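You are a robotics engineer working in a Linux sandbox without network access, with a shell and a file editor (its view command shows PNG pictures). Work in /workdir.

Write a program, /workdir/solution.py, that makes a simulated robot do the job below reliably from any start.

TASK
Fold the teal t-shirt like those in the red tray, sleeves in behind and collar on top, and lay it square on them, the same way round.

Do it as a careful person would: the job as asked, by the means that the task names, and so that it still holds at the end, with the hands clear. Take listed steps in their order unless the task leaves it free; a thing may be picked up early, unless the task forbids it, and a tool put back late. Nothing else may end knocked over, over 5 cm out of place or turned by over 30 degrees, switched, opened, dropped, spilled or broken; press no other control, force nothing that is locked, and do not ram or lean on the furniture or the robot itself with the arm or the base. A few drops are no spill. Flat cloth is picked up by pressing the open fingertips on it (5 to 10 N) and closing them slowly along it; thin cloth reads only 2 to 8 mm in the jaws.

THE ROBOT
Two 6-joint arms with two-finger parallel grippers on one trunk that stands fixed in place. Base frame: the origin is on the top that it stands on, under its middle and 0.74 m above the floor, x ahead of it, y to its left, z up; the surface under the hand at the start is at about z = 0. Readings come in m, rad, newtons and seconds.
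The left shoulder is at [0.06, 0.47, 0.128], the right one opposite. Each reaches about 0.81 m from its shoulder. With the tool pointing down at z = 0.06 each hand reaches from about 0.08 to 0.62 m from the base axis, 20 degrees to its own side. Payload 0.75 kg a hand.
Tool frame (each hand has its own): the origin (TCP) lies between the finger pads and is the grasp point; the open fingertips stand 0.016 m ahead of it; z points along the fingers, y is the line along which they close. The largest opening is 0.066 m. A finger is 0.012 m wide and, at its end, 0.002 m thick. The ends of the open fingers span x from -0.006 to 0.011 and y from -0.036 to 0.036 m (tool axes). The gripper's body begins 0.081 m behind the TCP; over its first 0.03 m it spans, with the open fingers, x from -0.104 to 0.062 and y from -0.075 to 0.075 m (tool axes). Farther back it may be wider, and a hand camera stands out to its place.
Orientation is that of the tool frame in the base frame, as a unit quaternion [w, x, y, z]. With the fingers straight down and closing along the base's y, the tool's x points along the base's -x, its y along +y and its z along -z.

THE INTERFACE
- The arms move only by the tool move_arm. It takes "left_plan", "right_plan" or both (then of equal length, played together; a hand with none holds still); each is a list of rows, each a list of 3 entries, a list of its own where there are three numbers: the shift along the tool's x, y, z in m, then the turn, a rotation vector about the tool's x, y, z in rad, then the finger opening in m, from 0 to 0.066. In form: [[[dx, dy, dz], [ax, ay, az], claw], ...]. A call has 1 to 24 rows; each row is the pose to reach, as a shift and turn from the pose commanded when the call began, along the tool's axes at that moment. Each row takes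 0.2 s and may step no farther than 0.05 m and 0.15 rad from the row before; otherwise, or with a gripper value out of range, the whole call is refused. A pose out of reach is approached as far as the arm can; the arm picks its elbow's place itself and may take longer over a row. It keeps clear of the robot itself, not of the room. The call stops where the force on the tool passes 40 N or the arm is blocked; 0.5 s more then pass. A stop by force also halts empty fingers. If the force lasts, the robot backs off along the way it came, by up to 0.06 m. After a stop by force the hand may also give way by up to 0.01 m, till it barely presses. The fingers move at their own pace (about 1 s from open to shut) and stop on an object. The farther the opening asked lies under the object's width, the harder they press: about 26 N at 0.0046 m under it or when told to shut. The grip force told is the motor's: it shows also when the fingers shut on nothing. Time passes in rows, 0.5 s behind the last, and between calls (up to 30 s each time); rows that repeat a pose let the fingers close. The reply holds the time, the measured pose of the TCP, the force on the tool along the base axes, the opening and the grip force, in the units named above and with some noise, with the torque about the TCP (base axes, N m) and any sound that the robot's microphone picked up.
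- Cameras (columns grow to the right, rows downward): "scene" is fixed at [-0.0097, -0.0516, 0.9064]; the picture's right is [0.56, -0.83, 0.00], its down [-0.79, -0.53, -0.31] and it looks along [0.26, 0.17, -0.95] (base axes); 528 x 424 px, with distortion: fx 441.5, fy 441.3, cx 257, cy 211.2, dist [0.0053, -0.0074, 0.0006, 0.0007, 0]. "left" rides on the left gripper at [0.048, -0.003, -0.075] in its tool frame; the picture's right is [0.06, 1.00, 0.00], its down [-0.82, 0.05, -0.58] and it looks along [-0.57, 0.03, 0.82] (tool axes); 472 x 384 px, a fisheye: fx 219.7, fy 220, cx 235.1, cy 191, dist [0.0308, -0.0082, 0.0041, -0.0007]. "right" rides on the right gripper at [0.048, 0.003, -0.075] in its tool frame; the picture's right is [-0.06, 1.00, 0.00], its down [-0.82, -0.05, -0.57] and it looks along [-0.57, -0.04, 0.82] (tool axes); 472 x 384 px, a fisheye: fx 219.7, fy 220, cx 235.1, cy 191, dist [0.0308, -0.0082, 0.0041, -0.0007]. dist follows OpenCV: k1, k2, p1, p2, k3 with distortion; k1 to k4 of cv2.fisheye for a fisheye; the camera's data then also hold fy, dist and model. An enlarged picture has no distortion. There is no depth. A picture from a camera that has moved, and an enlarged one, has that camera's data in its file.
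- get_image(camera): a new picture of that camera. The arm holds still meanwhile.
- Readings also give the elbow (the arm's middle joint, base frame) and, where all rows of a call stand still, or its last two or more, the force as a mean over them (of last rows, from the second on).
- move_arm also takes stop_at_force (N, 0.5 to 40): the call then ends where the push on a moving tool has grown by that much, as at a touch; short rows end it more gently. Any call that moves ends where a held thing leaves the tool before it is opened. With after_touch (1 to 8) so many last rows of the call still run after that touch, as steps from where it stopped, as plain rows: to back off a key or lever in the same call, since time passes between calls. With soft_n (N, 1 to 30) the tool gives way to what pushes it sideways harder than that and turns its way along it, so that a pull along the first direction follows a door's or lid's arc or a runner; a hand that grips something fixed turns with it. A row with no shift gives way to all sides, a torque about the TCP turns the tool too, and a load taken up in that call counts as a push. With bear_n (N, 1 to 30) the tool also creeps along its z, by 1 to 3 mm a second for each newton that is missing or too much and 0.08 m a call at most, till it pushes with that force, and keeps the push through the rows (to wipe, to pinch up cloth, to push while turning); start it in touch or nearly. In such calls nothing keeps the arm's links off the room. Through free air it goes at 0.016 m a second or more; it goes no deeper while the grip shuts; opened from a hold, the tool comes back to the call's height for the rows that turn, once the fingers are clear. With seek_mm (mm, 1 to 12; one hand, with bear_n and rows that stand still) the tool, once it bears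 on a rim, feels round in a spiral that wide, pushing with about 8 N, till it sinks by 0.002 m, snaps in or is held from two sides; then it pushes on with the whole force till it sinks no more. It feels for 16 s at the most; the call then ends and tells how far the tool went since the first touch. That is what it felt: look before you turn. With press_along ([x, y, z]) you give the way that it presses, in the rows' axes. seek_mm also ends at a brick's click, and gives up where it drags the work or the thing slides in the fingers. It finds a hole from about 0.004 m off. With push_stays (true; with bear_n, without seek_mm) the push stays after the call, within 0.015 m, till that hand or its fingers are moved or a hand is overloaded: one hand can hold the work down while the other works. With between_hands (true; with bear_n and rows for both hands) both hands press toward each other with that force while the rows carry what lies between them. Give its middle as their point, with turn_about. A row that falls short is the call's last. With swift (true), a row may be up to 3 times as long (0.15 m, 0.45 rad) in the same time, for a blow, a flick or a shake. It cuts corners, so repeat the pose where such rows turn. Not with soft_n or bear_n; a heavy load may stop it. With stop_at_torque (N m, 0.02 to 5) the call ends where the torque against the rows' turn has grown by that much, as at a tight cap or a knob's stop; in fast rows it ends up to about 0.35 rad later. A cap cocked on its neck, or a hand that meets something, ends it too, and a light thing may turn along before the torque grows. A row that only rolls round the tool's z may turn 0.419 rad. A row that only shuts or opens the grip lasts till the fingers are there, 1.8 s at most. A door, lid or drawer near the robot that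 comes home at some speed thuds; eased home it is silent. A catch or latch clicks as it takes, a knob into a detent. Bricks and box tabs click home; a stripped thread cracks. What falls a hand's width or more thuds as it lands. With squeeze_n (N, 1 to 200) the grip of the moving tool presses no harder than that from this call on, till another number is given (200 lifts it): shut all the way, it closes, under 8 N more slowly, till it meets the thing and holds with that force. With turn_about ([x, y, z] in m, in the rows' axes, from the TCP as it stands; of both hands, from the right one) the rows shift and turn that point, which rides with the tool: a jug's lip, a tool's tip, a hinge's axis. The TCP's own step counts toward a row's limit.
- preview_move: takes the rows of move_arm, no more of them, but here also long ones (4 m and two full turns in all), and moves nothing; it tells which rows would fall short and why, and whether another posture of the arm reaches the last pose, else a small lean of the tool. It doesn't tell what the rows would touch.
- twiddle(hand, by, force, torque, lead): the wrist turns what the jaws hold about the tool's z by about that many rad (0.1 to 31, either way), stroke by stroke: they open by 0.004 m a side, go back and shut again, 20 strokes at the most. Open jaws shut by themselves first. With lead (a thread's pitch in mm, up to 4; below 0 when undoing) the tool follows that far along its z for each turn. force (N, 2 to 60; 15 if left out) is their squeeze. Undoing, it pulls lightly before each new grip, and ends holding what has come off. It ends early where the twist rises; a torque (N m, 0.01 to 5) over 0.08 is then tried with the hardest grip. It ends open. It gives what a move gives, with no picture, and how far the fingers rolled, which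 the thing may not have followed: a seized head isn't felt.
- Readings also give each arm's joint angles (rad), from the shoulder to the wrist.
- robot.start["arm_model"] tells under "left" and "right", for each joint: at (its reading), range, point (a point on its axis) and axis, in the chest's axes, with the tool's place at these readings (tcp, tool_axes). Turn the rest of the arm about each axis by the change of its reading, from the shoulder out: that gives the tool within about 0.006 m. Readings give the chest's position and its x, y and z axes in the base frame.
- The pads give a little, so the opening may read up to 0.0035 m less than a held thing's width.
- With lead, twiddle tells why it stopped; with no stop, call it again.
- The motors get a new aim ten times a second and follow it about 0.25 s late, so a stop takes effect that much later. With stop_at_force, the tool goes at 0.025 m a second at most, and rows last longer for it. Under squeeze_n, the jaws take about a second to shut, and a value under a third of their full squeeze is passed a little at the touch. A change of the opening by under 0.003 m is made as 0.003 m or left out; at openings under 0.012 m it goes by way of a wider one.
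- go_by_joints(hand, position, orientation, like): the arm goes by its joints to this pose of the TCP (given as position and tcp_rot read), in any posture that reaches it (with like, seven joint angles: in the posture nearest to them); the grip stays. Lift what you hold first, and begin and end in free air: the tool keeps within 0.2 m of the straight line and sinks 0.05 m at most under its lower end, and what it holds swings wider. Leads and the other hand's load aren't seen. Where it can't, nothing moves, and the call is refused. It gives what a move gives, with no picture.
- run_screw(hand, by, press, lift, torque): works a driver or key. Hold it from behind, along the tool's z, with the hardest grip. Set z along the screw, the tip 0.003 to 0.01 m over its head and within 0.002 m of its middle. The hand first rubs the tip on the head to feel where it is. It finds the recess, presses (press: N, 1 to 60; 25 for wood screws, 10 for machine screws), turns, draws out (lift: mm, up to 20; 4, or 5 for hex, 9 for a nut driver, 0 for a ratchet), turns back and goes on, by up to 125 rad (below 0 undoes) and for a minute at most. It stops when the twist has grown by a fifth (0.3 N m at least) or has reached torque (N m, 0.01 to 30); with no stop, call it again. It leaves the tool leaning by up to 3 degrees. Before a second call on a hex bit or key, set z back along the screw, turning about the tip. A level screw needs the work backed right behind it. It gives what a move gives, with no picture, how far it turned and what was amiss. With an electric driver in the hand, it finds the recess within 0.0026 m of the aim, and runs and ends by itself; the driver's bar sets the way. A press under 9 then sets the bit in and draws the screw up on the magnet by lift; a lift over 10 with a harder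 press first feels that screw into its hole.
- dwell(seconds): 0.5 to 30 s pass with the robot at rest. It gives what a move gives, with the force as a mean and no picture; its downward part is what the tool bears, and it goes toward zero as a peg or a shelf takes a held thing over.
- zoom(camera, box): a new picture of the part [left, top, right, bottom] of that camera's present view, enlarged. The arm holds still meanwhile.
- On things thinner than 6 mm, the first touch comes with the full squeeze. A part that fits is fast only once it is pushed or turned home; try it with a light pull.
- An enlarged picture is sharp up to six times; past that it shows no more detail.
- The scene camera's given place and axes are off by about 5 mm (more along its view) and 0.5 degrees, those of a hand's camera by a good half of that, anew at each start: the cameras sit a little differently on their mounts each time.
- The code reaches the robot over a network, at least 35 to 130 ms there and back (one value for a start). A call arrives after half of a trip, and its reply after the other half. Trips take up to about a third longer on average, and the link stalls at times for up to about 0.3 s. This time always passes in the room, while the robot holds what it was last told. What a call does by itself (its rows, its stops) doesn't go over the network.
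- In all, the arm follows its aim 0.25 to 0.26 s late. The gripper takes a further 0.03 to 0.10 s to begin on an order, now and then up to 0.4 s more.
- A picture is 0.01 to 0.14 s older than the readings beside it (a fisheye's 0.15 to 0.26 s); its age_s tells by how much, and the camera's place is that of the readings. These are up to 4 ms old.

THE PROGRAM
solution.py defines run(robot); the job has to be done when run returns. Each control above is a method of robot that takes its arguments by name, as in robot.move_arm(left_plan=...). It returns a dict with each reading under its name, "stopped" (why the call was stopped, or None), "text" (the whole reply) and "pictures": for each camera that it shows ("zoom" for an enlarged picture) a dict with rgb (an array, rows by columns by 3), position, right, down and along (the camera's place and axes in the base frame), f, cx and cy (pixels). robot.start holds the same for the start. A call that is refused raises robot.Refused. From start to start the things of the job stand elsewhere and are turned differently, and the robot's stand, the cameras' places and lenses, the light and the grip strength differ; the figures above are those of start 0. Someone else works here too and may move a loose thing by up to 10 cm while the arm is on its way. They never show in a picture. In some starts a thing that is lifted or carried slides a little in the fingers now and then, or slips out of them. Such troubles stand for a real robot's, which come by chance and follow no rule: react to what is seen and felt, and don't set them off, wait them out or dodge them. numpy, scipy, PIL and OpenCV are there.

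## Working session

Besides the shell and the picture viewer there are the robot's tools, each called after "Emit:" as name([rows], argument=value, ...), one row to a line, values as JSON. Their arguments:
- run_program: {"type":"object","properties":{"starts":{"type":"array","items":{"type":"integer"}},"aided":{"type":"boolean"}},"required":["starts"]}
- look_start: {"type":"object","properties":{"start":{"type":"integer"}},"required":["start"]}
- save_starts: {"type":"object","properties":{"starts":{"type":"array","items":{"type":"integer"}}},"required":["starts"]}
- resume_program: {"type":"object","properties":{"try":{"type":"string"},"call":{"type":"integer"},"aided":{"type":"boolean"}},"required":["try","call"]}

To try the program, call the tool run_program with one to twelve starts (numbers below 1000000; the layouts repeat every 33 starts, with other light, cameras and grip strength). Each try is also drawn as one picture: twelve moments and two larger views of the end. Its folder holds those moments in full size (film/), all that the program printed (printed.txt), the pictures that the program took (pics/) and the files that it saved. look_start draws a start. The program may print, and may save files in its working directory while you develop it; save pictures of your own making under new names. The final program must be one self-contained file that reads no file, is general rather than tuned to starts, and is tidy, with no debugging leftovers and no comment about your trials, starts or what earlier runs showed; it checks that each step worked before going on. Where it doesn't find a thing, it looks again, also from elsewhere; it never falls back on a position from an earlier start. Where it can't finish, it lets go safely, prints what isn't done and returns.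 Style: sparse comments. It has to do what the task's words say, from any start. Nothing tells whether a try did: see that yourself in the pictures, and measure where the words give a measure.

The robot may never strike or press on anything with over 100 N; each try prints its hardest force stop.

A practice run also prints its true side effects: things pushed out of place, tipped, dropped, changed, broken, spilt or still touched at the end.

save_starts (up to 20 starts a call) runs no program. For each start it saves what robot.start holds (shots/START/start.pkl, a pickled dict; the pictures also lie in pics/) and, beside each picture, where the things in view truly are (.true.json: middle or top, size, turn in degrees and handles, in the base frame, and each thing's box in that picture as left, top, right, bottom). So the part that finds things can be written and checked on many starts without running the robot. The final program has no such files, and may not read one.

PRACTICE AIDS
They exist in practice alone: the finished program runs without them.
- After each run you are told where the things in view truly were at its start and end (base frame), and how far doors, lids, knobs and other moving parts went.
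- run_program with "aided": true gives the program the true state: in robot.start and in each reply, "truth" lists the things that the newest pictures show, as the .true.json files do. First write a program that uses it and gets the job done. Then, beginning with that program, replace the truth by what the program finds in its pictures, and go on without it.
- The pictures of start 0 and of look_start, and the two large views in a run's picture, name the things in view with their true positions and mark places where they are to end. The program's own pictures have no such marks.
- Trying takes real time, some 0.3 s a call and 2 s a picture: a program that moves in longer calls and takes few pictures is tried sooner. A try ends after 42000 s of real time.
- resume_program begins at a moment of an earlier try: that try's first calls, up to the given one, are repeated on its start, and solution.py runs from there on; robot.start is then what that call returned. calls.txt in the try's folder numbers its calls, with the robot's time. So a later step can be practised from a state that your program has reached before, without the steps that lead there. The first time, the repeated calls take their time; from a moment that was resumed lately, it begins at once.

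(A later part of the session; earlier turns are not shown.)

```bash
cd /workdir && cat src/vision.py src/tray.py
```

```text
CELL = 0.002
GRID_START = np.array([-0.1, -0.64])
GRID = GRID_START + CELL * np.stack(np.meshgrid(np.arange(440), np.arange(640), indexing="ij"), axis=-1)

# Half of the shirt's outline from the hem's middle to the neck: across, then up.
PATTERN = np.array([[0, 0], [0.158, 0], [0.159, 0.255], [0.204, 0.252], [0.245, 0.336],
                    [0.128, 0.397], [0.06, 0.424], [0.05, 0.436], [0.025, 0.427], [0, 0.425]])
HALF, LENGTH = PATTERN[1, 0], PATTERN[-1, 1]
CORNERS = np.array([[1, 1], [1, -1], [-1, -1], [-1, 1]]) / 2


class Frame:
    """A place and direction on the table, with coordinates across (to the left) and up."""

    def __init__(self, origin, turn):
        self.origin, self.turn = np.asarray(origin, float), turn
        self.up, self.across = along(turn), along(turn + np.pi / 2)

    def point(self, p):
        return self.origin + np.asarray(p, float) @ np.array([self.across, self.up])

    def local(self, p):
        return (np.asarray(p, float) - self.origin) @ np.array([self.across, self.up]).T


def pixels(picture, points):
    d = points - picture["position"]
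    x, y, z = d @ picture["right"], d @ picture["down"], d @ picture["along"]
    k = picture.get("dist")
    if picture.get("model") == "fisheye":
        r = np.hypot(x, y) + 1e-9
        t = np.arctan2(r, z)
        scale = np.where(t < 1.1, t * np.polyval([*k[3::-1], 1], t * t) / r, 1e3)
    else:
        scale = 1 / np.maximum(z, 1e-3)
        if k is not None:
            scale = scale * np.polyval([k[1], k[0], 1], np.minimum((x * x + y * y) * scale ** 2, 1))
    return ((picture["cx"] + picture["f"] * x * scale).astype(np.float32),
            (picture["cy"] + picture.get("fy", picture["f"]) * y * scale).astype(np.float32))


def project(picture, layer, points, height):
    u, v = pixels(picture, np.concatenate([points, np.full(points.shape[:-1] + (1,), height)], axis=-1))
    return cv2.remap(layer.astype(np.float32), u, v, cv2.INTER_LINEAR)


def opened(mask, size):
    return cv2.morphologyEx(mask.astype(np.uint8), cv2.MORPH_OPEN, np.ones((size, size))) > 0


def grown(mask, size):
    return cv2.dilate(mask.astype(np.uint8), cv2.getStructuringElement(cv2.MORPH_ELLIPSE, (size, size))) > 0


def fingers(picture):
    """Where the fingers lie in a hand's picture."""
    rows, columns = np.indices(picture["rgb"].shape[:2])
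    if "opening" not in picture:
        return rows < 0
    outward = np.abs(columns - picture["cx"]) - 1170 * picture["opening"]
    return (rows > picture["cy"] - 60 + 0.2 * outward) & (outward > 0.12 * (rows - picture["cy"]) - 6)


def colours(picture):
    """Masks of the picture: teal, red, yellow, and what the robot's own dark parts don't hide."""
    if "masks" not in picture:
        r, g, b = np.moveaxis(np.log(cv2.GaussianBlur(picture["rgb"].astype(np.float32), (0, 0), 0.8) + 4), -1, 0)
        cool, blue = g - r, b - g
        teal = opened((cool > 0.15) & (cool - blue > 0.2) & (blue > -0.25) & (g > np.log(24)), 2)
        hidden = opened(~teal & (g < np.log(125)) & ((cool + blue > -0.16) | (g < np.log(22))), 5)
        picture["masks"] = {"teal": teal, "seen": (teal | ~grown(hidden, 5)) & ~fingers(picture),
                            "red": opened((cool - 0.8 * blue < -0.18) & (blue > -0.25), 2),
                            "yellow": opened((blue < -0.35) & (cool > 0.05 + 0.3 * blue), 2)}
    return picture["masks"]


def signs(picture, points, height, colour="teal"):
    """Over points at a height: 1 where the colour is, -1 where it isn't, 0 where that isn't seen."""
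    masks = colours(picture)
    return project(picture, masks["seen"] * (2.0 * masks[colour] - 1), points, height)


def sample(raster, points):
    index = (np.asarray(points) - GRID_START) / CELL
    return ndimage.map_coordinates(raster, np.moveaxis(index, -1, 0), order=1, mode="nearest")


def largest(mask):
    labels, count = ndimage.label(mask)
    return labels == 1 + np.argmax(np.bincount(labels.ravel(), minlength=2)[1:]) if count else mask


def shift_to_match(raster, picture, spot, height, spread, limit):
    """How far the picture shows the raster's teal shape around spot shifted; None if they don't agree."""
    inner, outer = int(2.2 * spread / CELL), int(limit / CELL)
    steps = np.arange(-inner - outer, inner + outer + 1) * CELL
    offsets = np.stack(np.meshgrid(steps, steps, indexing="ij"), axis=-1)
    middle = offsets[outer:-outer, outer:-outer]
    wanted = (sample(raster, spot + middle) * np.exp(-(middle ** 2).sum(-1) / (2 * spread ** 2))).astype(np.float32)
    seen = signs(picture, spot + offsets, height)
    overlap = cv2.matchTemplate(np.abs(seen), np.abs(wanted), cv2.TM_CCORR) / np.abs(wanted).sum()
    agreement = cv2.matchTemplate(seen, wanted, cv2.TM_CCORR) / np.abs(wanted).sum() / (overlap + 0.01)
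    shifts = offsets[inner:-inner, inner:-inner]
    best = np.unravel_index(np.argmax(agreement - 0.06 * (shifts ** 2).sum(-1) / limit ** 2), agreement.shape)
    log('  aim', spot, shifts[best], round(float(agreement[best]), 2), round(float(overlap[best]), 2))  #DEV
    if overlap[best] < 0.15:
        return np.zeros(2)
    return shifts[best] if agreement[best] > 0.55 else None


def turned(picture, turn):
    rot = Rotation.from_rotvec(turn)
    return dict(picture, **{axis: rot.apply(picture[axis]) for axis in ("right", "down", "along")})


class View:
    """The table from above, put together from pictures."""

    def __init__(self, picture, height=0.004):
        self.height, self.pictures = height, [picture]
        self.teal = signs(picture, GRID, height)
        self.trace()

    def add(self, picture):
        """Fills unseen parts from a hand's picture, whose aim is first matched to what is known."""
        border = grown(self.shape, 31) & grown(~self.shape, 31) & (np.abs(self.teal) > 0.9)
        if border.sum() > 300:
            points, known = GRID[border][None, ::5], self.teal[border][::5]
            masks = colours(picture)
            layer = masks["seen"] * (2.0 * masks["teal"] - 1)
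            turn = np.zeros(3)
            for blur in (8, 2):
                soft, seen = (cv2.GaussianBlur(m.astype(np.float32), (0, 0), blur) for m in (layer, masks["seen"]))

                def mismatch(t):
                    camera = turned(picture, t)
                    cover = project(camera, seen, points, self.height)[0]
                    return (t @ t - project(camera, soft, points, self.height)[0] @ known / (cover.sum() + 20))

                turn = minimize(mismatch, turn, method="Nelder-Mead", options={
                    "initial_simplex": turn + np.r_[np.zeros((1, 3)), np.eye(3) * blur * 0.005],
                    "xatol": 1e-3, "fatol": 1e-3}).x
            picture = turned(picture, turn)
        self.pictures.append(picture)
        self.teal = np.clip(self.teal + 2 * (1 - np.abs(self.teal)) * signs(picture, GRID, self.height), -1, 1)
        self.trace()

    def trace(self):
        self.shape = ndimage.binary_fill_holes(largest(opened(self.teal > 0.05, 2)))
        self.cloth = GRID[self.shape]
        self.area = len(self.cloth) * CELL ** 2
        unseen = opened(~self.shape & (self.teal > -0.5), 3)
        self.sign = np.where(self.shape, 1, np.where(unseen, 0, -1)).astype(np.float32)
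        rim = self.shape & grown(~self.shape, 3)
        self.cut = GRID[rim & grown(unseen, 5)]
        self.outline = GRID[rim]
        mask = self.shape.astype(np.uint8)
        self.depth = CELL * np.where(self.shape, cv2.distanceTransform(mask, cv2.DIST_L2, 5) - 0.5,
                                     0.5 - cv2.distanceTransform(1 - mask, cv2.DIST_L2, 5))

    def layer(self, pick):
        """pick(picture) over the table, from the first picture that sees each place."""
        out, todo = np.zeros(self.shape.shape, np.float32), np.ones(self.shape.shape, bool)
        for picture in self.pictures:
            here = todo & (project(picture, colours(picture)["seen"], GRID, self.height) > 0.9)
            out[here] = project(picture, pick(picture), GRID, self.height)[here]
            todo &= ~here
        return out

    def edge(self, start, direction):
        """Where the way from start along direction leaves the cloth."""
        way = start + np.arange(0, 0.5, 0.001)[:, None] * direction
        return way[np.argmax(sample(self.depth, way) < 0)]


def stitches(corners, pitch=0.008):
    """Points along a half outline and its mirror image."""
    points = np.concatenate([np.linspace(a, b, int(np.linalg.norm(b - a) / pitch) + 1, endpoint=False)
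                             for a, b in zip(corners[:-1], corners[1:])])
    return np.r_[points, points * [-1, 1]]


HEM_PART = stitches(np.r_[PATTERN[:2], [[HALF, 0.17]]])
TOP_PART = stitches(PATTERN[5:])


def misfit(view, frame, points):
    return np.abs(sample(view.depth, frame.point(points)))


def fit(view, frame, points):
    found = least_squares(lambda q: sample(view.depth, Frame(q[:2], q[2]).point(points)),
                          [*frame.origin, frame.turn], loss="cauchy", f_scale=0.003,
                          x_scale=[0.01, 0.01, 0.05], max_nfev=25)
    return Frame(found.x[:2], found.x[2])


def follow(old, frame, new, guess):
    """Where the frame on the old view's cloth lies in the new view, and the share of the outline that bears it out."""
    points = new.outline[sample(1.0 * grown(new.sign == 0, 9), new.outline) == 0]

    def moved(q):
        return Frame(guess.point(q[:2]), guess.turn + q[2])

    def misses(q):
        return np.r_[sample(old.depth, frame.point(moved(q).local(points))), q * [0.5, 0.5, 0.05]]

    q = np.zeros(3)
    for scale in (0.008, 0.003):
        q = least_squares(misses, q, loss="cauchy", f_scale=scale, x_scale=[0.01, 0.01, 0.1], max_nfev=20).x
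    return moved(q), np.sum(np.abs(misses(q)[:-3]) < 0.004) / len(old.outline)


def find_hem(view):
    """The shirt's frame from its hem and sides, and the share of them that the outline shows."""
    contour = max(cv2.findContours(view.shape.astype(np.uint8), cv2.RETR_EXTERNAL, cv2.CHAIN_APPROX_NONE)[0], key=len)
    corners = GRID_START + CELL * cv2.approxPolyDP(cv2.convexHull(contour), 0.006 / CELL, True)[:, 0, ::-1]
    middle = view.cloth.mean(axis=0)
    guesses = []
    for a in corners:
        for b in corners:
            frame = Frame((a + b) / 2, angle(b - a) - np.pi / 2)
            if abs(np.linalg.norm(b - a) - 2 * HALF) < 0.06 and frame.local(middle)[1] > 0:
                guesses.append((np.minimum(misfit(view, frame, HEM_PART), 0.03).mean(), frame))
    best = None, 0.0
    for _, frame in sorted(guesses, key=lambda guess: guess[0])[:4]:
        frame = fit(view, frame, HEM_PART)
        share = np.mean(np.exp(-(misfit(view, frame, HEM_PART) / 0.012) ** 2))
        if share > best[1]:
            best = frame, share
    return best


def find_ends(view):
    """The two points of the outline that lie farthest apart."""
    hull = cv2.convexHull(view.outline.astype(np.float32))[:, 0].astype(float)
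    far = np.linalg.norm(hull[:, None] - hull, axis=-1)
    return hull[list(np.unravel_index(np.argmax(far), far.shape))]


def find_sleeves(view, frame):
    return [view.outline[np.argmax(frame.local(view.outline) @ [side, 0.3])] for side in (1, -1)]


def find_corners(view, frame):
    """The corner that hung lowest before the cloth was laid along the frame, and the point farthest from it."""
    low = view.outline[np.argmin(view.outline @ frame.up)]
    return low, view.outline[np.argmax(np.linalg.norm(view.outline - low, axis=1))]


def nearest(points, p):
    return points[np.argmin(np.linalg.norm(points - p, axis=1))]


def beyond(frame, size, points):
    """How far the points lie outside the rectangle of that size around the frame's origin."""
    return (np.abs(frame.local(points)) - np.asarray(size) / 2).max(axis=-1)


def rectangle(outline, turn):
    """The rectangle that most of the outline follows: its middle's frame, and its width and length."""
    span = np.percentile(Frame((0, 0), turn).local(outline), [5, 95], axis=0)
    guess = [*Frame((0, 0), turn).point(span.mean(axis=0)), turn, *(span[1] - span[0])]
    q = least_squares(lambda q: beyond(Frame(q[:2], q[2]), q[3:], outline), guess, loss="soft_l1",
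                      f_scale=0.004, x_scale=[0.01, 0.01, 0.05, 0.01, 0.01], max_nfev=40).x
    return Frame(q[:2], q[2]), q[3:]


TRAY, RIM = np.array([0.245, 0.29]), 0.012
PILE, PILE_TOP = np.array([0.189, 0.225]), 0.046


def rim_points(picture):
    """The tray's outer edge, where the picture shows it against the table."""
    red = signs(picture, GRID, RIM, "red")
    shape = largest(grown(red > 0.05, 9)) & (red > 0.05)
    if shape.sum() < 100:
        return np.zeros((0, 2))
    hull = cv2.convexHull(np.argwhere(shape)[:, ::-1].astype(np.int32))
    inside = cv2.fillConvexPoly(np.zeros(shape.shape, np.uint8), hull, 1) > 0
    cloth = (signs(picture, GRID, RIM, "yellow") > 0) | (signs(picture, GRID, RIM) > 0)
    clear = ~shape & grown(~inside, 5) & (red < -0.05) & ~grown(cloth, 3)
    return GRID[shape & grown(clear, 3) & ~grown(opened(np.abs(red) < 0.05, 2), 7)]


def adjusted(picture, error):
    """The picture with its camera's usual errors of turn and place applied so many times."""
    turn = (0.05 if "opening" in picture else 0.009) * error[:3]
    return dict(turned(picture, turn), position=picture["position"] + 0.005 * error[3:])


def fit_tray(pictures):
    """The tray's frame (either way round), the first picture put right, and the rim's share that it shows."""
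    rims = [rim_points(picture) for picture in pictures]
    if len(rims[0]) < 100:
        return None, pictures[0], 0.0
    axes = [np.array([picture[axis] for axis in ("right", "down", "along")]) for picture in pictures]
    rays = [(np.c_[rim, np.full(len(rim), RIM)] - picture["position"]) @ axis.T
            for rim, picture, axis in zip(rims, pictures, axes)]

    def gaps(q, i):
        camera = adjusted(pictures[i], q[3 + 6 * i:9 + 6 * i])
        ray = rays[i] @ np.array([camera[axis] for axis in ("right", "down", "along")])
        points = camera["position"][:2] + ray[:, :2] * (RIM - camera["position"][2]) / ray[:, 2:]
        return beyond(Frame(q[:2], q[2]), TRAY - CELL, points)

    def solve(q, reach):
        def misses(q):
            rim = [np.arctan(gaps(q, i) / reach) * min(reach, 0.01) / 0.003 for i in range(len(q) // 6)]
            return np.concatenate(rim + [q[3:]])
        return least_squares(misses, q, x_scale=np.r_[0.01, 0.01, 0.05, np.ones(len(q) - 3)], max_nfev=30)

    middle, _, turn = cv2.minAreaRect(rims[0].astype(np.float32))
    q = min((solve(np.r_[middle, np.radians(turn + quarter), np.zeros(6)], 0.01) for quarter in (0, 90)),
            key=lambda found: found.cost).x
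    q = solve(solve(np.r_[q, np.zeros(6 * len(pictures) - 6)], 0.015).x, 0.003).x
    share = np.sum(np.abs(gaps(q, 0)) < 0.003) * CELL / (1.8 * TRAY.sum())
    log('  tray', q[:2], np.degrees(q[2]).round(1), q[3:], [len(rim) for rim in rims], round(share, 2))  #DEV
    return Frame(q[:2], q[2]), adjusted(pictures[0], q[3:9]), share


def tray_in(picture, guess):
    """The tray's frame as this one picture shows it."""
    rim = rim_points(picture)
    q = least_squares(lambda q: np.r_[beyond(Frame(q[:2], q[2]), TRAY - CELL, rim), 0.3 * (q[:2] - guess.origin)],
                      [*guess.origin, guess.turn], loss="soft_l1", f_scale=0.002, x_scale=[0.01, 0.01, 0.05]).x
    return Frame(q[:2], q[2])


def creases(picture, frame, height, reach=0.13):
    """Points in the frame, and how much darker each is than its surroundings."""
    steps = np.arange(-reach, reach, CELL)
    points = np.stack(np.meshgrid(steps, steps, indexing="ij"), axis=-1)
    light = project(picture, np.log(picture["rgb"].sum(axis=-1) + 12.0), frame.point(points), height)
    light = cv2.GaussianBlur(light, (0, 0), 0.8)
    return points, cv2.morphologyEx(light, cv2.MORPH_BLACKHAT, cv2.getStructuringElement(cv2.MORPH_ELLIPSE, (9, 9)))


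def neckline(picture, frame, height):
    """How clearly a front neckline shows at the frame's upper end."""
    points, dark = creases(picture, frame, height)
    turns = np.linspace(-1.15, 1.15, 21)
    best = 0.0
    for across in np.arange(-0.024, 0.025, 0.002):
        for up in np.arange(0.07, 0.115, 0.002):
            arc = np.c_[across + 0.056 * np.sin(turns), up - 0.058 * np.cos(turns)]
            line = ndimage.map_coordinates(dark, ((arc - points[0, 0]) / CELL).T, order=1)
            best = max(best, np.mean(np.sort(line)[:15]))
    return best
```

```bash
cd /workdir && cat src/hands.py; ls runs | tail -20
```

```text
SIDE = {"left": 1, "right": -1}
PARK = {"left": (0.25, 0.48, 0.2), "right": (0.25, -0.52, 0.2)}
LOOKOUTS = np.array([[0.34, 0.3], [0.25, -0.25], [0.36, 0.0], [0.42, -0.3], [0.2, 0.15]])


class Setback(Exception):
    """A step went wrong, and the work has to begin again."""


class Missed(Setback):
    """The fingers did not get the cloth, and the step can be tried again."""


def nearer(p):
    return "left" if p[1] > 0 else "right"


class Hands(Arms):
    doubted = False

    def picture(self, camera):
        reply = self.robot.get_image(camera=camera)
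        picture = dict(reply["pictures"][camera])
        if camera in HANDS:
            picture["opening"] = self.width(camera)
        keep(self, dict(reply, pictures={camera: picture}), camera)  #DEV
        return picture

    def go(self, ways, step=0.047):
        if not self.move(ways, step):
            raise Setback("an arm was stopped on its way")

    def rise(self, hand, height):
        return at(self.aim[hand], max(self.aim[hand][2], height)), None, None

    def park(self, hands=HANDS):
        for hand in self.astray & set(hands):
            self.astray.discard(hand)
            self.move({hand: [self.rise(hand, 0.22)]})
            self.reset(hand, PARK[hand], upright(0))
        ways = {}
        for hand in hands:
            if np.linalg.norm(self.aim[hand] - PARK[hand]) > 0.02:
                # A stretched arm sheds its lean early, or its wrist would pass through the straight.
                stretched = np.linalg.norm(self.aim[hand][:2] - SHOULDER[hand][:2]) > 0.6
                ways[hand] = [(self.rise(hand, 0.13)[0], upright(yaw_of(self.rot[hand])) if stretched else None, None),
                              (PARK[hand], upright(0), None)]
        if ways and self.move(ways):
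            # Rows add up from the last command, so one that fell short would leave a lasting error.
            for hand in ways:
                self.reset(hand, PARK[hand], upright(0))

    def peer(self, spot, height=0.3):
        """A picture from the nearer hand's camera, looking down on spot past the fingers."""
        hand = nearer(spot)
        self.park([other for other in HANDS if other != hand])
        yaw = heading(hand, spot)
        place = at(spot - 0.01 * along(yaw), height)
        rot = reaching(hand, place, upright(yaw))
        place[:2] -= height * rot[:2, 2] / -rot[2, 2] * 0.6
        self.move({hand: [self.rise(hand, 0.15), (place, upright(yaw), 0.066)]})
        return self.picture(hand)

    def survey(self, height):
        """The whole shirt from above; the hands' cameras add what the scene camera doesn't show."""
        self.park()
        view, lookouts = View(self.picture("scene"), height), list(LOOKOUTS)
        while view.area < 0.003:
            if not lookouts:
                raise Setback("the teal shirt was not found")
            view = View(self.peer(lookouts.pop(0)), height)
        for _ in range(3):
            if len(view.cut) < 8:
                break
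            spot = nearest(view.cut, view.cut.mean(axis=0))
            view.add(self.peer(spot + 0.03 * unit(spot - view.cloth.mean(axis=0))))
        return view

    def pinch(self, view, spots, opening, floor=0.0, clear=0.08, lean=0.0, tilt=(0, 0, 0)):
        """Pinches the cloth at each hand's (spot, closing line); gives how far the hands saw the spots shifted."""
        rots = {hand: pinch_pose(hand, *spots[hand], lean, tilt) for hand in spots}
        if any(rot is None for rot in rots.values()):
            raise Missed("the cloth is out of reach")
        self.park([hand for hand in HANDS if hand not in spots])
        tips = {hand: spots[hand][0] for hand in spots}

        def tcp(hand, height):
            return at(tips[hand], floor + height) - rots[hand] @ TIP

        def press(hands):
            give = {hand: min(0.008, 10 / stiffness(hand, tips[hand])) for hand in hands}
            self.move({hand: [(tcp(hand, 0.012), None, None), (tcp(hand, 0.003 - give[hand]), None, None)]
                       for hand in hands}, step=0.015)
            eased = {}
            for hand in hands:
                held, force = self.place(hand)[2] - self.aim[hand][2], np.linalg.norm(self.force(hand))
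                if force > 25 and held > 0:
                    eased[hand] = held * (1 - 13 / force)
                elif not -0.0015 < held - give[hand] < 8 / stiffness(hand, tips[hand]):
                    eased[hand] = held - give[hand] - 0.001
            if eased:
                self.move({hand: [(self.aim[hand] + [0, 0, rise], None, None)] for hand, rise in eased.items()})
            self.grip(hands, 0.0)

        if not self.move({hand: [self.rise(hand, floor + clear + 0.02), (tcp(hand, clear), rots[hand], opening),
                                 (tcp(hand, 0.022 + 2 * (view.height - floor)), None, None)] for hand in spots}):
            raise Missed("an arm was stopped on its way to the cloth")
        shifts = {hand: shift_to_match(view.sign, self.picture(hand), tips[hand], view.height, 0.022, 0.036)
                  for hand in spots}
        self.doubted = not self.doubted and any(shift is None for shift in shifts.values())
        if self.doubted:
            raise Missed("the cloth is not where it was seen")
        for hand in spots:
            shifts[hand] = np.zeros(2) if shifts[hand] is None else shifts[hand]
            # The soft joints trail sideways as they did on the way, and give outward under the press.
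            out, lag = along(heading(hand, tips[hand])), (self.place(hand) - self.aim[hand])[:2]
            tips[hand] = tips[hand] + shifts[hand] - 0.6 * (lag - out * (lag @ out)) - 0.004 * out
        press(spots)
        empty = [hand for hand in spots if not self.holding([hand])]
        if empty:
            self.move({hand: [(tcp(hand, 0.02), rots[hand], None)] for hand in empty})
            self.grip(empty, min(opening + 0.008, 0.066))
            for hand in empty:
                around = view.cloth - spots[hand][0]
                tips[hand] = tips[hand] + 0.008 * unit(around[np.linalg.norm(around, axis=1) < 0.035].sum(axis=0))
            press(empty)
        if not self.holding(spots):
            raise Missed("the fingers shut on nothing")
        log('  got', *[self.reached(hand) - spots[hand][0] - shifts[hand] for hand in spots])  #DEV
        return np.mean(list(shifts.values()), axis=0)

    def holding(self, hands):
        return all(self.width(hand) > 0.0008 and self.reading[hand + "_grip_force"] > 4 for hand in hands)

    def tip(self, hand):
        return self.aim[hand] + self.rot[hand] @ TIP

    def reached(self, hand):
        return (self.place(hand) + self.facing(hand) @ TIP)[:2]

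    def gap(self):
        return np.linalg.norm(self.reached("left") - self.reached("right"))

    def carry(self, ways, step=0.047):
        """Moves the fingertips through (place, orientation); tells whether they got there with the cloth."""
        rows = {}
        for hand, way in ways.items():
            rot, rows[hand] = self.rot[hand], []
            for place, turn in way:
                rot = rot if turn is None else turn
                rows[hand].append((place - reaching(hand, place - rot @ TIP, rot) @ TIP, rot, None))
        return self.move(rows, step) and self.holding(ways)

    def grasp_line(self):
        """The direction in which the two hands' line faces, and each hand's yaw against it."""
        facing = angle(self.tip("left") - self.tip("right")) - np.pi / 2
        return wrap(facing), {hand: yaw_of(self.rot[hand]) - facing for hand in HANDS}

    def tow(self, gap, yaws, way, lean=0.0, step=0.047):
        """Carries the cloth with the hands a gap apart through (middle, height, facing, tilt)."""
        ways = {hand: [] for hand in HANDS}
        for hand in HANDS:
            ahead = heading(hand, self.aim[hand])
            yaw = ahead + wrap(self.grasp_line()[0] + yaws[hand] - ahead) - self.grasp_line()[0]
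            for middle, height, facing, tilt in way:
                across = along(facing + np.pi / 2)
                place = middle + SIDE[hand] * gap / 2 * across
                ahead = heading(hand, place)
                rot = upright(np.clip(facing + yaw, ahead - 2.3, ahead + 2.3), lean)
                ways[hand].append((at(place, height), spin(tilt * at(across, 0)) @ rot))
        if not self.carry(ways, step):
            raise Setback("the cloth slipped or an arm was stopped")

    def release(self, hands, opening=0.024, back=0.04, lift=0.0):
        """Opens the fingers and draws them out of the cloth."""
        self.grip(hands, opening)
        self.move({hand: [(self.aim[hand] + [0, 0, lift] - back * self.rot[hand][:, 2], None, None)]
                   for hand in hands}, step=0.025)
019_start265
019_start267
019_start269
019_start271
019_start272
019_start279
019_start283
019_start292
020_start297
020_start299
020_start304
020_start305
020_start309
020_start312
021_start330
021_start332
021_start337
021_start338
021_start342
021_start345
```

```bash
cd /workdir && ls runs/021_start337 | head; f=$(ls runs/021_start337/log.txt runs/021_start337/*/log.txt 2>/dev/null | head -1); echo $f; grep -v TEXT $f | cut -c1-190 | sed -n 1,75p
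```

```text
calls.txt
film
film.png
log.txt
pics
printed.txt
r001_scene.pkl
r002_right.pkl
r003_right.pkl
r004_scene.pkl
runs/021_start337/log.txt
layout 7 {'limit': 330}
  mv1 t=1.6 w=5 n=5  | l [0.253, 0.481, 0.202] e[3, 1, 2] r0 F[2, 0, 2] g66.1/0 | r [0.252, -0.521, 0.201] e[2, -1, 1] r1 F[2, -1, 1] g66.1/0
  mv2 t=2.4 w=8 n=0  | l [0.25, 0.48, 0.198] e[0, 1, -2] r1 F[3, 1, 2] g66.1/0
  mv3 t=3.2 w=11 n=0  | r [0.25, -0.52, 0.199] e[0, 0, -1] r0 F[0, 0, 0] g66.1/0
  pic1 call4 scene
  mv5 t=5.8 w=19 n=8  | r [0.178, -0.225, 0.344] e[0, 0, -6] r1 F[-1, -4, -4] g66.1/0
  pic2 call6 right
  tray [ 0.183 -0.209] 11.9 [-0.064  0.622  0.377 -0.157 -0.053 -0.105  0.281  0.117 -0.012  0.157  0.053 -0.512] [443, 462] 0.91
  TRAY err [-3.007  5.871] -0.1 [0.186, -0.215, 0.007] -78.0
  mv7 t=8.2 w=27 n=7  | r [0.337, -0.253, 0.107] e[-1, 1, 1] r1 F[1, 0, 1] g31.9/0
  pic3 call8 right
  rim [-0.08   0.142] [ 0.36 -0.26] 0.3 40 0.00400087461935017
  mv9 t=10.0 w=36 n=4  | r [0.344, -0.255, 0.02] e[4, -1, 3] r1 F[1, 0, 13] g31.9/0
  mv10 t=10.8 w=40 n=1  | r [0.343, -0.255, 0.02] e[-1, 0, -1] r0 F[0, 0, 4] g31.4/0
  mv11 t=12.2 w=48 n=1  | r [0.342, -0.256, 0.02] e[-1, -1, -1] r0 F[-3, -1, 5] g3.9/23
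  mv12 t=14.4 w=61 n=8  | r [0.517, -0.253, 0.02] e[-6, 3, -2] r1 F[-7, -2, 6] g4.2/23
  mv13 t=15.4 w=66 n=1  | r [0.519, -0.254, 0.02] e[-4, 2, -2] r1 F[-5, -2, 5] g17.9/0
  mv14 t=16.5 w=69 n=2  | r [0.518, -0.258, 0.04] e[-5, -2, -22] r3 F[0, 0, -3] g17.9/0
  mv15 t=20.3 w=78 n=16  | r [0.251, -0.52, 0.198] e[1, 0, -2] r1 F[4, -1, 1] g17.9/0
  mv16 t=21.1 w=81 n=0  | r [0.251, -0.52, 0.197] e[1, 0, -3] r1 F[3, 0, 1] g17.9/0
  pic4 call17 scene
  mv18 t=23.3 w=89 n=7  | r [0.342, -0.272, 0.343] e[-1, 0, -7] r1 F[-4, -3, -4] g66.1/0
  pic5 call19 right
  tray [ 0.35  -0.254] 28.5 [ 0.14   0.713  0.379 -0.679 -0.009 -0.456  0.415  0.079  0.164  0.679  0.008 -1.387] [422, 433] 0.86
  TRAY err [-3.193  8.302] -0.5 [0.353, -0.262, 0.007] -61.0
  mv20 t=26.7 w=103 n=12  | r [0.434, -0.114, 0.103] e[-1, -2, -3] r1 F[1, 1, 1] g31.9/0
  pic6 call21 right
  rim [0.08  0.142] [ 0.36 -0.26] 1.15 36 0.00018336860246223607
  mv22 t=28.4 w=110 n=4  | r [0.434, -0.114, 0.019] e[-1, -2, 3] r1 F[0, 0, 14] g33.0/3
  mv23 t=29.2 w=114 n=1  | r [0.434, -0.114, 0.02] e[0, 0, -1] r0 F[2, 3, 11] g32.5/1
  mv24 t=30.4 w=122 n=1  | r [0.434, -0.113, 0.02] e[1, 1, 0] r1 F[4, 4, 10] g3.9/23
  mv25 t=32.8 w=137 n=9  | r [0.27, -0.125, 0.02] e[5, -1, -2] r3 F[4, 5, 7] g5.3/22
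  mv26 t=33.8 w=142 n=1  | r [0.267, -0.123, 0.02] e[2, 1, -2] r0 F[3, 3, 4] g17.9/0
  mv27 t=34.8 w=146 n=2  | r [0.263, -0.13, 0.048] e[-3, -6, -14] r2 F[0, 0, -3] g18.2/0
  mv28 t=40.2 w=162 n=24  | r [0.247, -0.52, 0.194] e[-3, 0, -6] r1 F[-1, 0, -3] g18.2/0
  mv29 t=41.0 w=165 n=0  | r [0.247, -0.52, 0.194] e[-3, 0, -6] r1 F[-1, 0, -2] g18.2/0
  pic7 call30 scene
  mv31 t=43.2 w=173 n=7  | r [0.344, -0.271, 0.342] e[1, 1, -8] r1 F[-4, -2, -5] g66.1/0
  pic8 call32 right
  tray [ 0.337 -0.273] 84.7 [ 0.296  0.823  0.351 -1.108 -0.185 -0.336  0.487  0.832  0.396  1.108  0.185 -0.813] [435, 492] 0.88
  TRAY err [-7.491 10.17 ] -0.3 [0.344, -0.283, 0.007] -5.0
  mv33 t=45.6 w=183 n=7  | r [0.276, -0.126, 0.105] e[2, -1, -1] r0 F[2, 0, 0] g31.9/0
  pic9 call34 right
  rim [0.08  0.142] [ 0.36 -0.26] 1.15 45 -0.004776928839085176
  mv35 t=47.3 w=189 n=4  | r [0.274, -0.128, 0.02] e[0, 0, 4] r0 F[-2, -3, 19] g33.3/3
  mv36 t=48.1 w=194 n=1  | r [0.274, -0.128, 0.02] e[0, 0, -1] r0 F[-2, -1, 10] g32.5/1
  mv37 t=49.3 w=202 n=1  | r [0.274, -0.129, 0.02] e[0, -1, -1] r0 F[-1, -3, 8] g3.9/23
  mv38 t=51.5 w=215 n=8  | r [0.202, -0.257, 0.02] e[1, 1, -2] r3 F[3, 4, 2] g5.6/24
  mv39 t=52.5 w=220 n=1  | r [0.2, -0.257, 0.02] e[-1, 1, -2] r1 F[1, 4, 4] g17.4/0
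  mv40 t=53.5 w=224 n=2  | r [0.199, -0.263, 0.053] e[-2, -5, -9] r2 F[-1, -1, -2] g17.6/0
  mv41 t=55.9 w=232 n=9  | r [0.244, -0.52, 0.195] e[-6, 0, -5] r1 F[-1, 0, -2] g17.6/0
  mv42 t=56.7 w=234 n=0  | r [0.246, -0.52, 0.195] e[-4, 0, -5] r1 F[-3, 0, -2] g17.6/0
  pic10 call43 scene
  mv44 t=58.9 w=242 n=7  | r [0.342, -0.271, 0.343] e[-1, 1, -7] r1 F[-4, -2, -4] g65.8/0
  pic11 call45 right
  tray [ 0.355 -0.286] 139.0 [ 0.014  1.147  0.405 -0.198  0.041  0.114  0.212  0.567 -0.026  0.198 -0.041 -1.218] [391, 398] 0.79
  TRAY err [-11.529   5.688] -0.0 [0.367, -0.292, 0.007] 49.0
  mv46 t=61.3 w=250 n=7  | r [0.199, -0.249, 0.107] e[0, 2, 1] r0 F[0, 1, 2] g31.6/0
  pic12 call47 right
  rim [0.08  0.142] [ 0.36 -0.26] 0.8 35 -0.012447737331788028
  mv48 t=62.9 w=256 n=4  | r [0.204, -0.254, 0.02] e[-1, 1, 4] r0 F[-3, -3, 19] g31.6/0
  mv49 t=63.7 w=261 n=1  | r [0.204, -0.254, 0.02] e[0, 0, -1] r1 F[0, 0, 8] g31.6/0
  mv50 t=65.0 w=269 n=1  | r [0.203, -0.254, 0.02] e[0, 0, -1] r0 F[1, 0, 3] g3.9/22
  mv51 t=66.7 w=278 n=6  | r [0.231, -0.348, 0.02] e[-1, -1, -2] r2 F[4, 2, -4] g4.5/22
  mv52 t=67.7 w=283 n=1  | r [0.23, -0.348, 0.02] e[-1, -1, -2] r1 F[2, 2, -1] g18.2/0
  mv53 t=68.7 w=287 n=2  | r [0.228, -0.35, 0.056] e[-4, -3, -6] r2 F[0, 1, -3] g18.5/0
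  mv54 t=72.0 w=297 n=13  | r [0.246, -0.52, 0.195] e[-4, 0, -5] r1 F[-1, 0, -2] g18.5/0
  mv55 t=72.8 w=300 n=0  | r [0.247, -0.521, 0.195] e[-3, -1, -5] r1 F[-3, 0, -2] g18.5/0
  pic13 call56 scene
  mv57 t=75.0 w=306 n=7  | r [0.342, -0.272, 0.343] e[-1, 0, -7] r1 F[-3, -2, -3] g65.5/0
  pic14 call58 right
  tray [ 0.374 -0.26 ] 180.3 [ 0.033  0.678  0.396 -0.206  0.284 -0.307  0.591 -0.349 -0.138  0.206 -0.284 -0.97 ] [443, 491] 0.9
  TRAY err [-0.214  6.97 ] 0.3 [0.374, -0.267, 0.007] 90.0
  mv59 t=77.6 w=313 n=8  | r [0.232, -0.176, 0.105] e[0, 0, -1] r1 F[0, 1, 2] g32.5/0
  pic15 call60 right
```

```bash
cd /workdir && f=$(ls runs/021_start337/log.txt runs/021_start337/*/log.txt 2>/dev/null | head -1); n=$(grep -n INSPECT $f | head -1 | cut -d: -f1); grep -v TEXT $f | cut -c1-190 | tail -n 115
```

```text
  pic64 call240 scene
LOOK pile 0.039 1 INSPECT [0.004 0.007] 4.3 [0.185 0.213] off 0.021 out 0.009 {'top_z': 0.085, 'lies_open': 0.28}
  pic65 call241 Vpile
  pic66 call241 end
  pic67 call242 Zend
  mv243 t=351.6 w=4631 n=12  | r [0.22, -0.106, 0.105] e[0, -1, -1] r0 F[0, 1, 2] g32.8/0
  pic68 call244 right
  rim [-0.08   0.142] [ 0.36 -0.26] -1.15 39 -0.010576843726657459
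  mv245 t=353.2 w=4651 n=4  | r [0.225, -0.105, 0.021] e[0, 1, 5] r0 F[-2, -3, 17] g31.9/0
  mv246 t=354.1 w=4673 n=1  | r [0.225, -0.105, 0.021] e[0, 0, -1] r0 F[-1, -2, 10] g32.2/0
  mv247 t=355.5 w=4705 n=1  | r [0.226, -0.105, 0.02] e[0, 0, -1] r0 F[0, -1, 8] g3.9/23
  mv248 t=357.7 w=4761 n=8  | r [0.385, -0.1, 0.02] e[-7, 4, -2] r3 F[-5, -4, 6] g4.2/23
  mv249 t=358.7 w=4784 n=1  | r [0.384, -0.098, 0.02] e[-8, 5, -2] r1 F[-4, -2, 6] g17.9/0
  mv250 t=359.7 w=4802 n=2  | r [0.387, -0.108, 0.04] e[-4, -5, -22] r3 F[1, 0, -2] g18.2/0
  mv251 t=362.5 w=4823 n=11  | r [0.252, -0.522, 0.199] e[3, -1, -1] r0 F[3, -1, 2] g18.2/0
  mv252 t=363.3 w=4825 n=0  | r [0.25, -0.521, 0.198] e[1, -1, -2] r1 F[3, -1, 2] g18.2/0
  pic69 call253 scene
  mv254 t=365.5 w=4833 n=7  | r [0.343, -0.271, 0.345] e[0, 1, -5] r1 F[-3, -2, -4] g65.5/0
  pic70 call255 right
  tray [ 0.365 -0.27 ] 115.4 [ 0.027  0.82   0.377 -0.371 -0.288 -0.404 -0.054 -0.065  0.194  0.371  0.288 -1.438] [290, 444] 0.59
  TRAY err [-3.194  5.257] -0.6 [0.368, -0.275, 0.007] 26.0
  mv256 t=367.8 w=4841 n=7  | r [0.379, -0.107, 0.103] e[-1, -2, -3] r1 F[0, 1, 2] g32.5/0
  pic71 call257 right
  rim [-0.08   0.142] [ 0.36 -0.26] -1.15 37 -0.00310439693515685
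  mv258 t=369.4 w=4859 n=4  | r [0.379, -0.108, 0.02] e[-2, -1, 4] r1 F[-2, -1, 16] g32.8/1
  mv259 t=370.2 w=4881 n=1  | r [0.379, -0.108, 0.02] e[0, 0, -1] r0 F[3, 3, 10] g32.5/0
  mv260 t=371.4 w=4910 n=1  | r [0.38, -0.109, 0.02] e[1, -2, -1] r1 F[3, 2, 9] g3.9/23
  mv261 t=373.8 w=4959 n=9  | r [0.509, -0.196, 0.02] e[-5, 11, -2] r4 F[4, 5, 10] g5.3/23
  mv262 t=374.8 w=4980 n=1  | r [0.511, -0.201, 0.02] e[-4, 7, -2] r1 F[2, 4, 5] g18.5/0
  mv263 t=375.8 w=5001 n=2  | r [0.508, -0.209, 0.038] e[-6, -2, -24] r3 F[0, 1, -3] g18.2/0
  mv264 t=378.6 w=5016 n=11  | r [0.25, -0.519, 0.197] e[1, 1, -3] r1 F[3, 0, 1] g18.2/0
  mv265 t=379.4 w=5018 n=0  | r [0.25, -0.52, 0.197] e[-1, 0, -3] r1 F[1, 0, 0] g18.2/0
  pic72 call266 scene
  mv267 t=381.6 w=5025 n=7  | r [0.344, -0.272, 0.343] e[1, 0, -7] r1 F[-3, -3, -5] g65.8/0
  pic73 call268 right
  tray [ 0.36  -0.279] 58.5 [ 0.154  0.969  0.396 -0.611 -0.017 -0.031  0.43   0.593  0.142  0.611  0.017 -0.711] [286, 435] 0.57
  TRAY err [-8.778  8.634] -0.5 [0.369, -0.288, 0.007] -31.0
  mv269 t=384.6 w=5034 n=10  | r [0.504, -0.202, 0.103] e[-2, 0, -3] r1 F[1, 1, 1] g32.5/0
  pic74 call270 right
  rim [-0.08   0.142] [ 0.36 -0.26] -0.89 34 0.002194387890365093
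  mv271 t=386.2 w=5050 n=4  | r [0.506, -0.201, 0.02] e[0, 0, 4] r0 F[0, 1, 14] g33.3/2
  mv272 t=387.0 w=5069 n=1  | r [0.506, -0.201, 0.02] e[0, 0, -1] r0 F[-2, -1, 9] g32.5/0
  mv273 t=388.2 w=5095 n=1  | r [0.506, -0.202, 0.02] e[0, -1, -1] r1 F[-4, -4, 6] g3.9/23
  mv274 t=390.2 w=5130 n=7  | r [0.511, -0.317, 0.02] e[-2, 8, -2] r3 F[6, 4, 8] g6.2/23
  mv275 t=391.2 w=5149 n=1  | r [0.51, -0.32, 0.02] e[-3, 5, -2] r1 F[2, 3, 5] g18.5/1
  mv276 t=392.2 w=5169 n=2  | r [0.506, -0.326, 0.042] e[-7, -1, -20] r3 F[1, 0, -3] g18.2/0
  mv277 t=395.2 w=5188 n=12  | r [0.253, -0.52, 0.196] e[3, 0, -4] r0 F[3, -1, 1] g18.2/0
  mv278 t=396.0 w=5191 n=0  | r [0.251, -0.52, 0.196] e[1, 0, -4] r1 F[3, 0, 0] g18.2/0
  pic75 call279 scene
  mv280 t=398.2 w=5198 n=7  | r [0.342, -0.272, 0.342] e[-1, -1, -8] r1 F[-4, -2, -4] g66.1/0
  pic76 call281 right
  tray [ 0.348 -0.296] 21.2 [ 0.32   0.711  0.342 -0.409 -0.117 -0.359  0.703 -0.112  0.132  0.409  0.117 -1.309] [210, 454] 0.43
  TRAY err [-2.03  12.114] 0.2 [0.35, -0.308, 0.007] -69.0
  mv282 t=402.0 w=5208 n=14  | r [0.51, -0.323, 0.105] e[-1, 0, -1] r1 F[1, 1, 2] g31.9/0
  pic77 call283 right
  rim [-0.08   0.142] [ 0.189 -0.196] -0.22 37 0.002914536814227431
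  mv284 t=403.6 w=5223 n=4  | r [0.512, -0.322, 0.019] e[-1, 0, 3] r0 F[-2, -1, 15] g33.0/3
  mv285 t=404.4 w=5239 n=1  | r [0.511, -0.322, 0.019] e[0, 0, -1] r0 F[-2, -2, 12] g32.8/2
  mv286 t=405.6 w=5265 n=1  | r [0.513, -0.322, 0.02] e[2, 0, 0] r1 F[2, 0, 9] g3.9/23
  mv287 t=408.1 w=5312 n=8 stopped in row 8 (right hand): the force on the tool passed its limit at 40 N (the readings are from after the stop); the commanded pose is now the measured one | 
  mv288 t=409.1 w=5336 n=1  | r [0.379, -0.258, 0.031] e[-2, -1, 0] r1 F[-3, -3, 0] g17.9/0
  mv289 t=410.1 w=5358 n=2  | r [0.375, -0.261, 0.062] e[-2, -2, -9] r2 F[1, 0, -4] g17.9/0
  mv290 t=412.9 w=5369 n=11  | r [0.25, -0.516, 0.197] e[0, 4, -3] r1 F[2, -1, 1] g17.9/0
  mv291 t=413.7 w=5371 n=0  | r [0.249, -0.519, 0.197] e[-1, 1, -3] r1 F[0, 1, 0] g17.9/0
  pic78 call292 scene
  mv293 t=415.7 w=5379 n=6  | r [0.334, -0.305, 0.344] e[0, -1, -6] r1 F[-4, -3, -4] g65.8/0
  pic79 call294 right
  tray [ 0.221 -0.222] 15.3 [ 0.035  0.931  0.304 -0.153 -0.004 -0.164  0.164  0.156  0.007  0.153  0.003 -0.604] [189, 453] 0.38
  mv295 t=417.5 w=5386 n=4  | r [0.217, -0.23, 0.347] e[4, 4, -3] r1 F[2, 3, 2] g65.8/0
  pic80 call296 right
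  tray [ 0.221 -0.223] 195.3 [-0.182  0.613  0.238 -0.136  0.042  0.27   0.107  0.177 -0.016  0.136 -0.042 -0.609] [238, 453] 0.48
  TRAY err [-4.043  3.391] -0.7 [0.225, -0.226, 0.007] -74.0
  mv297 t=419.9 w=5394 n=7  | r [0.376, -0.26, 0.106] e[-2, -2, 0] r0 F[1, 0, 2] g32.5/0
  pic81 call298 right
  rim [-0.08   0.142] [ 0.189 -0.196] -0.08 38 0.005244720735583644
  mv299 t=421.5 w=5413 n=4  | r [0.38, -0.258, 0.019] e[-1, -1, 3] r0 F[-2, -1, 17] g33.3/2
  mv300 t=422.3 w=5432 n=1  | r [0.38, -0.258, 0.019] e[0, 0, -1] r0 F[1, 1, 10] g32.8/1
  mv301 t=423.5 w=5460 n=1  | r [0.382, -0.258, 0.02] e[2, 0, -1] r0 F[2, 2, 6] g3.9/23
  mv302 t=424.6 w=5479 n=2  | r [0.372, -0.24, 0.027] e[25, 3, 5] r5 F[34, 15, -4] g5.0/23
  mv303 t=430.2 w=5592 n=1  | r [0.363, -0.241, 0.024] e[17, 2, 2] r3 F[22, 11, -4] g22.4/11
  mv304 t=431.2 w=5612 n=2  | r [0.362, -0.242, 0.06] e[16, 1, -2] r3 F[22, 12, -3] g23.0/12
  mv305 t=433.0 w=5650 n=14 stopped in row 6 (right hand): the force on the tool passed its limit at 47 N (the readings are from after the stop); the commanded pose is now the measured one |
  pic82 call306 scene
  mv307 t=435.0 w=5701 n=6  | r [0.183, -0.209, 0.347] e[0, 0, -3] r1 F[-2, -3, -4] g66.1/0
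  pic83 call308 right
  tray [ 0.245 -0.239] 3.2 [-0.198  0.764  0.412  0.113 -0.047 -0.335  0.216  0.505 -0.092 -0.113  0.047 -0.367] [272, 320] 0.55
  TRAY err [-8.146  5.452] 0.2 [0.253, -0.244, 0.007] -87.0
  mv309 t=437.6 w=5712 n=8  | r [0.392, -0.302, 0.112] e[2, 5, 6] r1 F[1, 0, 2] g31.9/0
  mv310 t=438.8 w=5717 n=3  | r [0.392, -0.303, 0.207] e[-1, -2, -13] r2 F[1, 1, -2] g31.9/0
  mv311 t=440.4 w=5723 n=0  | r [0.251, -0.52, 0.198] e[1, 0, -2] r1 F[3, -1, 2] g31.9/0
  pic84 call312 scene
  mv313 t=442.6 w=5731 n=7  | r [0.236, -0.252, 0.344] e[0, -2, -6] r1 F[-2, -2, -3] g65.8/0
  pic85 call314 right
  tray [ 0.25  -0.236] 3.2 [-0.096  0.755  0.101 -0.242 -0.105 -0.508  0.416  0.208  0.091  0.242  0.105 -0.607] [311, 370] 0.63
  TRAY err [-3.41   8.054] 0.2 [0.253, -0.244, 0.007] -87.0
  mv315 t=445.1 w=5741 n=7  | r [0.392, -0.304, 0.105] e[-3, 0, -1] r1 F[1, 1, 1] g31.6/0
  pic86 call316 right
  rim [-0.08   0.142] [ 0.189 -0.196] 0.2 40 0.005096140230686941
  mv317 t=446.7 w=5748 n=4  | r [0.398, -0.303, 0.019] e[-1, 1, 3] r0 F[-2, 0, 13] g32.5/2
  mv318 t=447.5 w=5755 n=1  | r [0.397, -0.303, 0.019] e[0, 0, -1] r1 F[-1, 0, 8] g31.9/1
  mv319 t=448.7 w=5784 n=1  | r [0.399, -0.303, 0.02] e[2, 0, 0] r0 F[1, 1, 5] g3.9/23
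  mv320 t=450.1 w=5807 n=4  | r [0.355, -0.237, 0.02] e[6, -5, -2] r1 F[5, 0, 5] g3.9/23
  mv321 t=451.9 w=5817 n=1  | r [0.355, -0.237, 0.02] e[6, -6, -2] r1 F[1, 0, 0] g17.9/0
  mv322 t=452.9 w=5834 n=2  | r [0.344, -0.237, 0.049] e[-5, -5, -13] r2 F[0, 0, -3] g17.9/0
  mv323 t=456.6 w=5845 n=15  | r [0.249, -0.52, 0.196] e[-1, 0, -5] r1 F[2, 0, -1] g17.9/0
  mv324 t=457.3 w=5848 n=0  | r [0.248, -0.52, 0.196] e[-2, 0, -4] r1 F[1, 0, -1] g17.9/0
  pic87 call325 scene
  mv326 t=459.7 w=5856 n=8  | r [0.184, -0.212, 0.345] e[0, -3, -5] r1 F[-1, -3, -4] g65.8/0
  pic88 call327 right
  tray [ 0.194 -0.201] 13.7 [-0.293  0.687  0.225 -0.059 -0.003 -0.108  0.286  0.185 -0.025  0.059  0.003 -0.243] [303, 382] 0.62
  TRAY err [-3.263  5.517] -0.3 [0.197, -0.207, 0.007] -76.0
  mv328 t=462.4 w=5865 n=8  | r [0.251, -0.519, 0.202] e[1, 1, 2] r0 F[1, -1, 2] g65.8/0
  mv329 t=463.2 w=5868 n=0  | r [0.25, -0.519, 0.199] e[0, 1, -1] r1 F[3, 1, 2] g65.8/0
  pic89 call330 end
  pic90 call331 Zend
```

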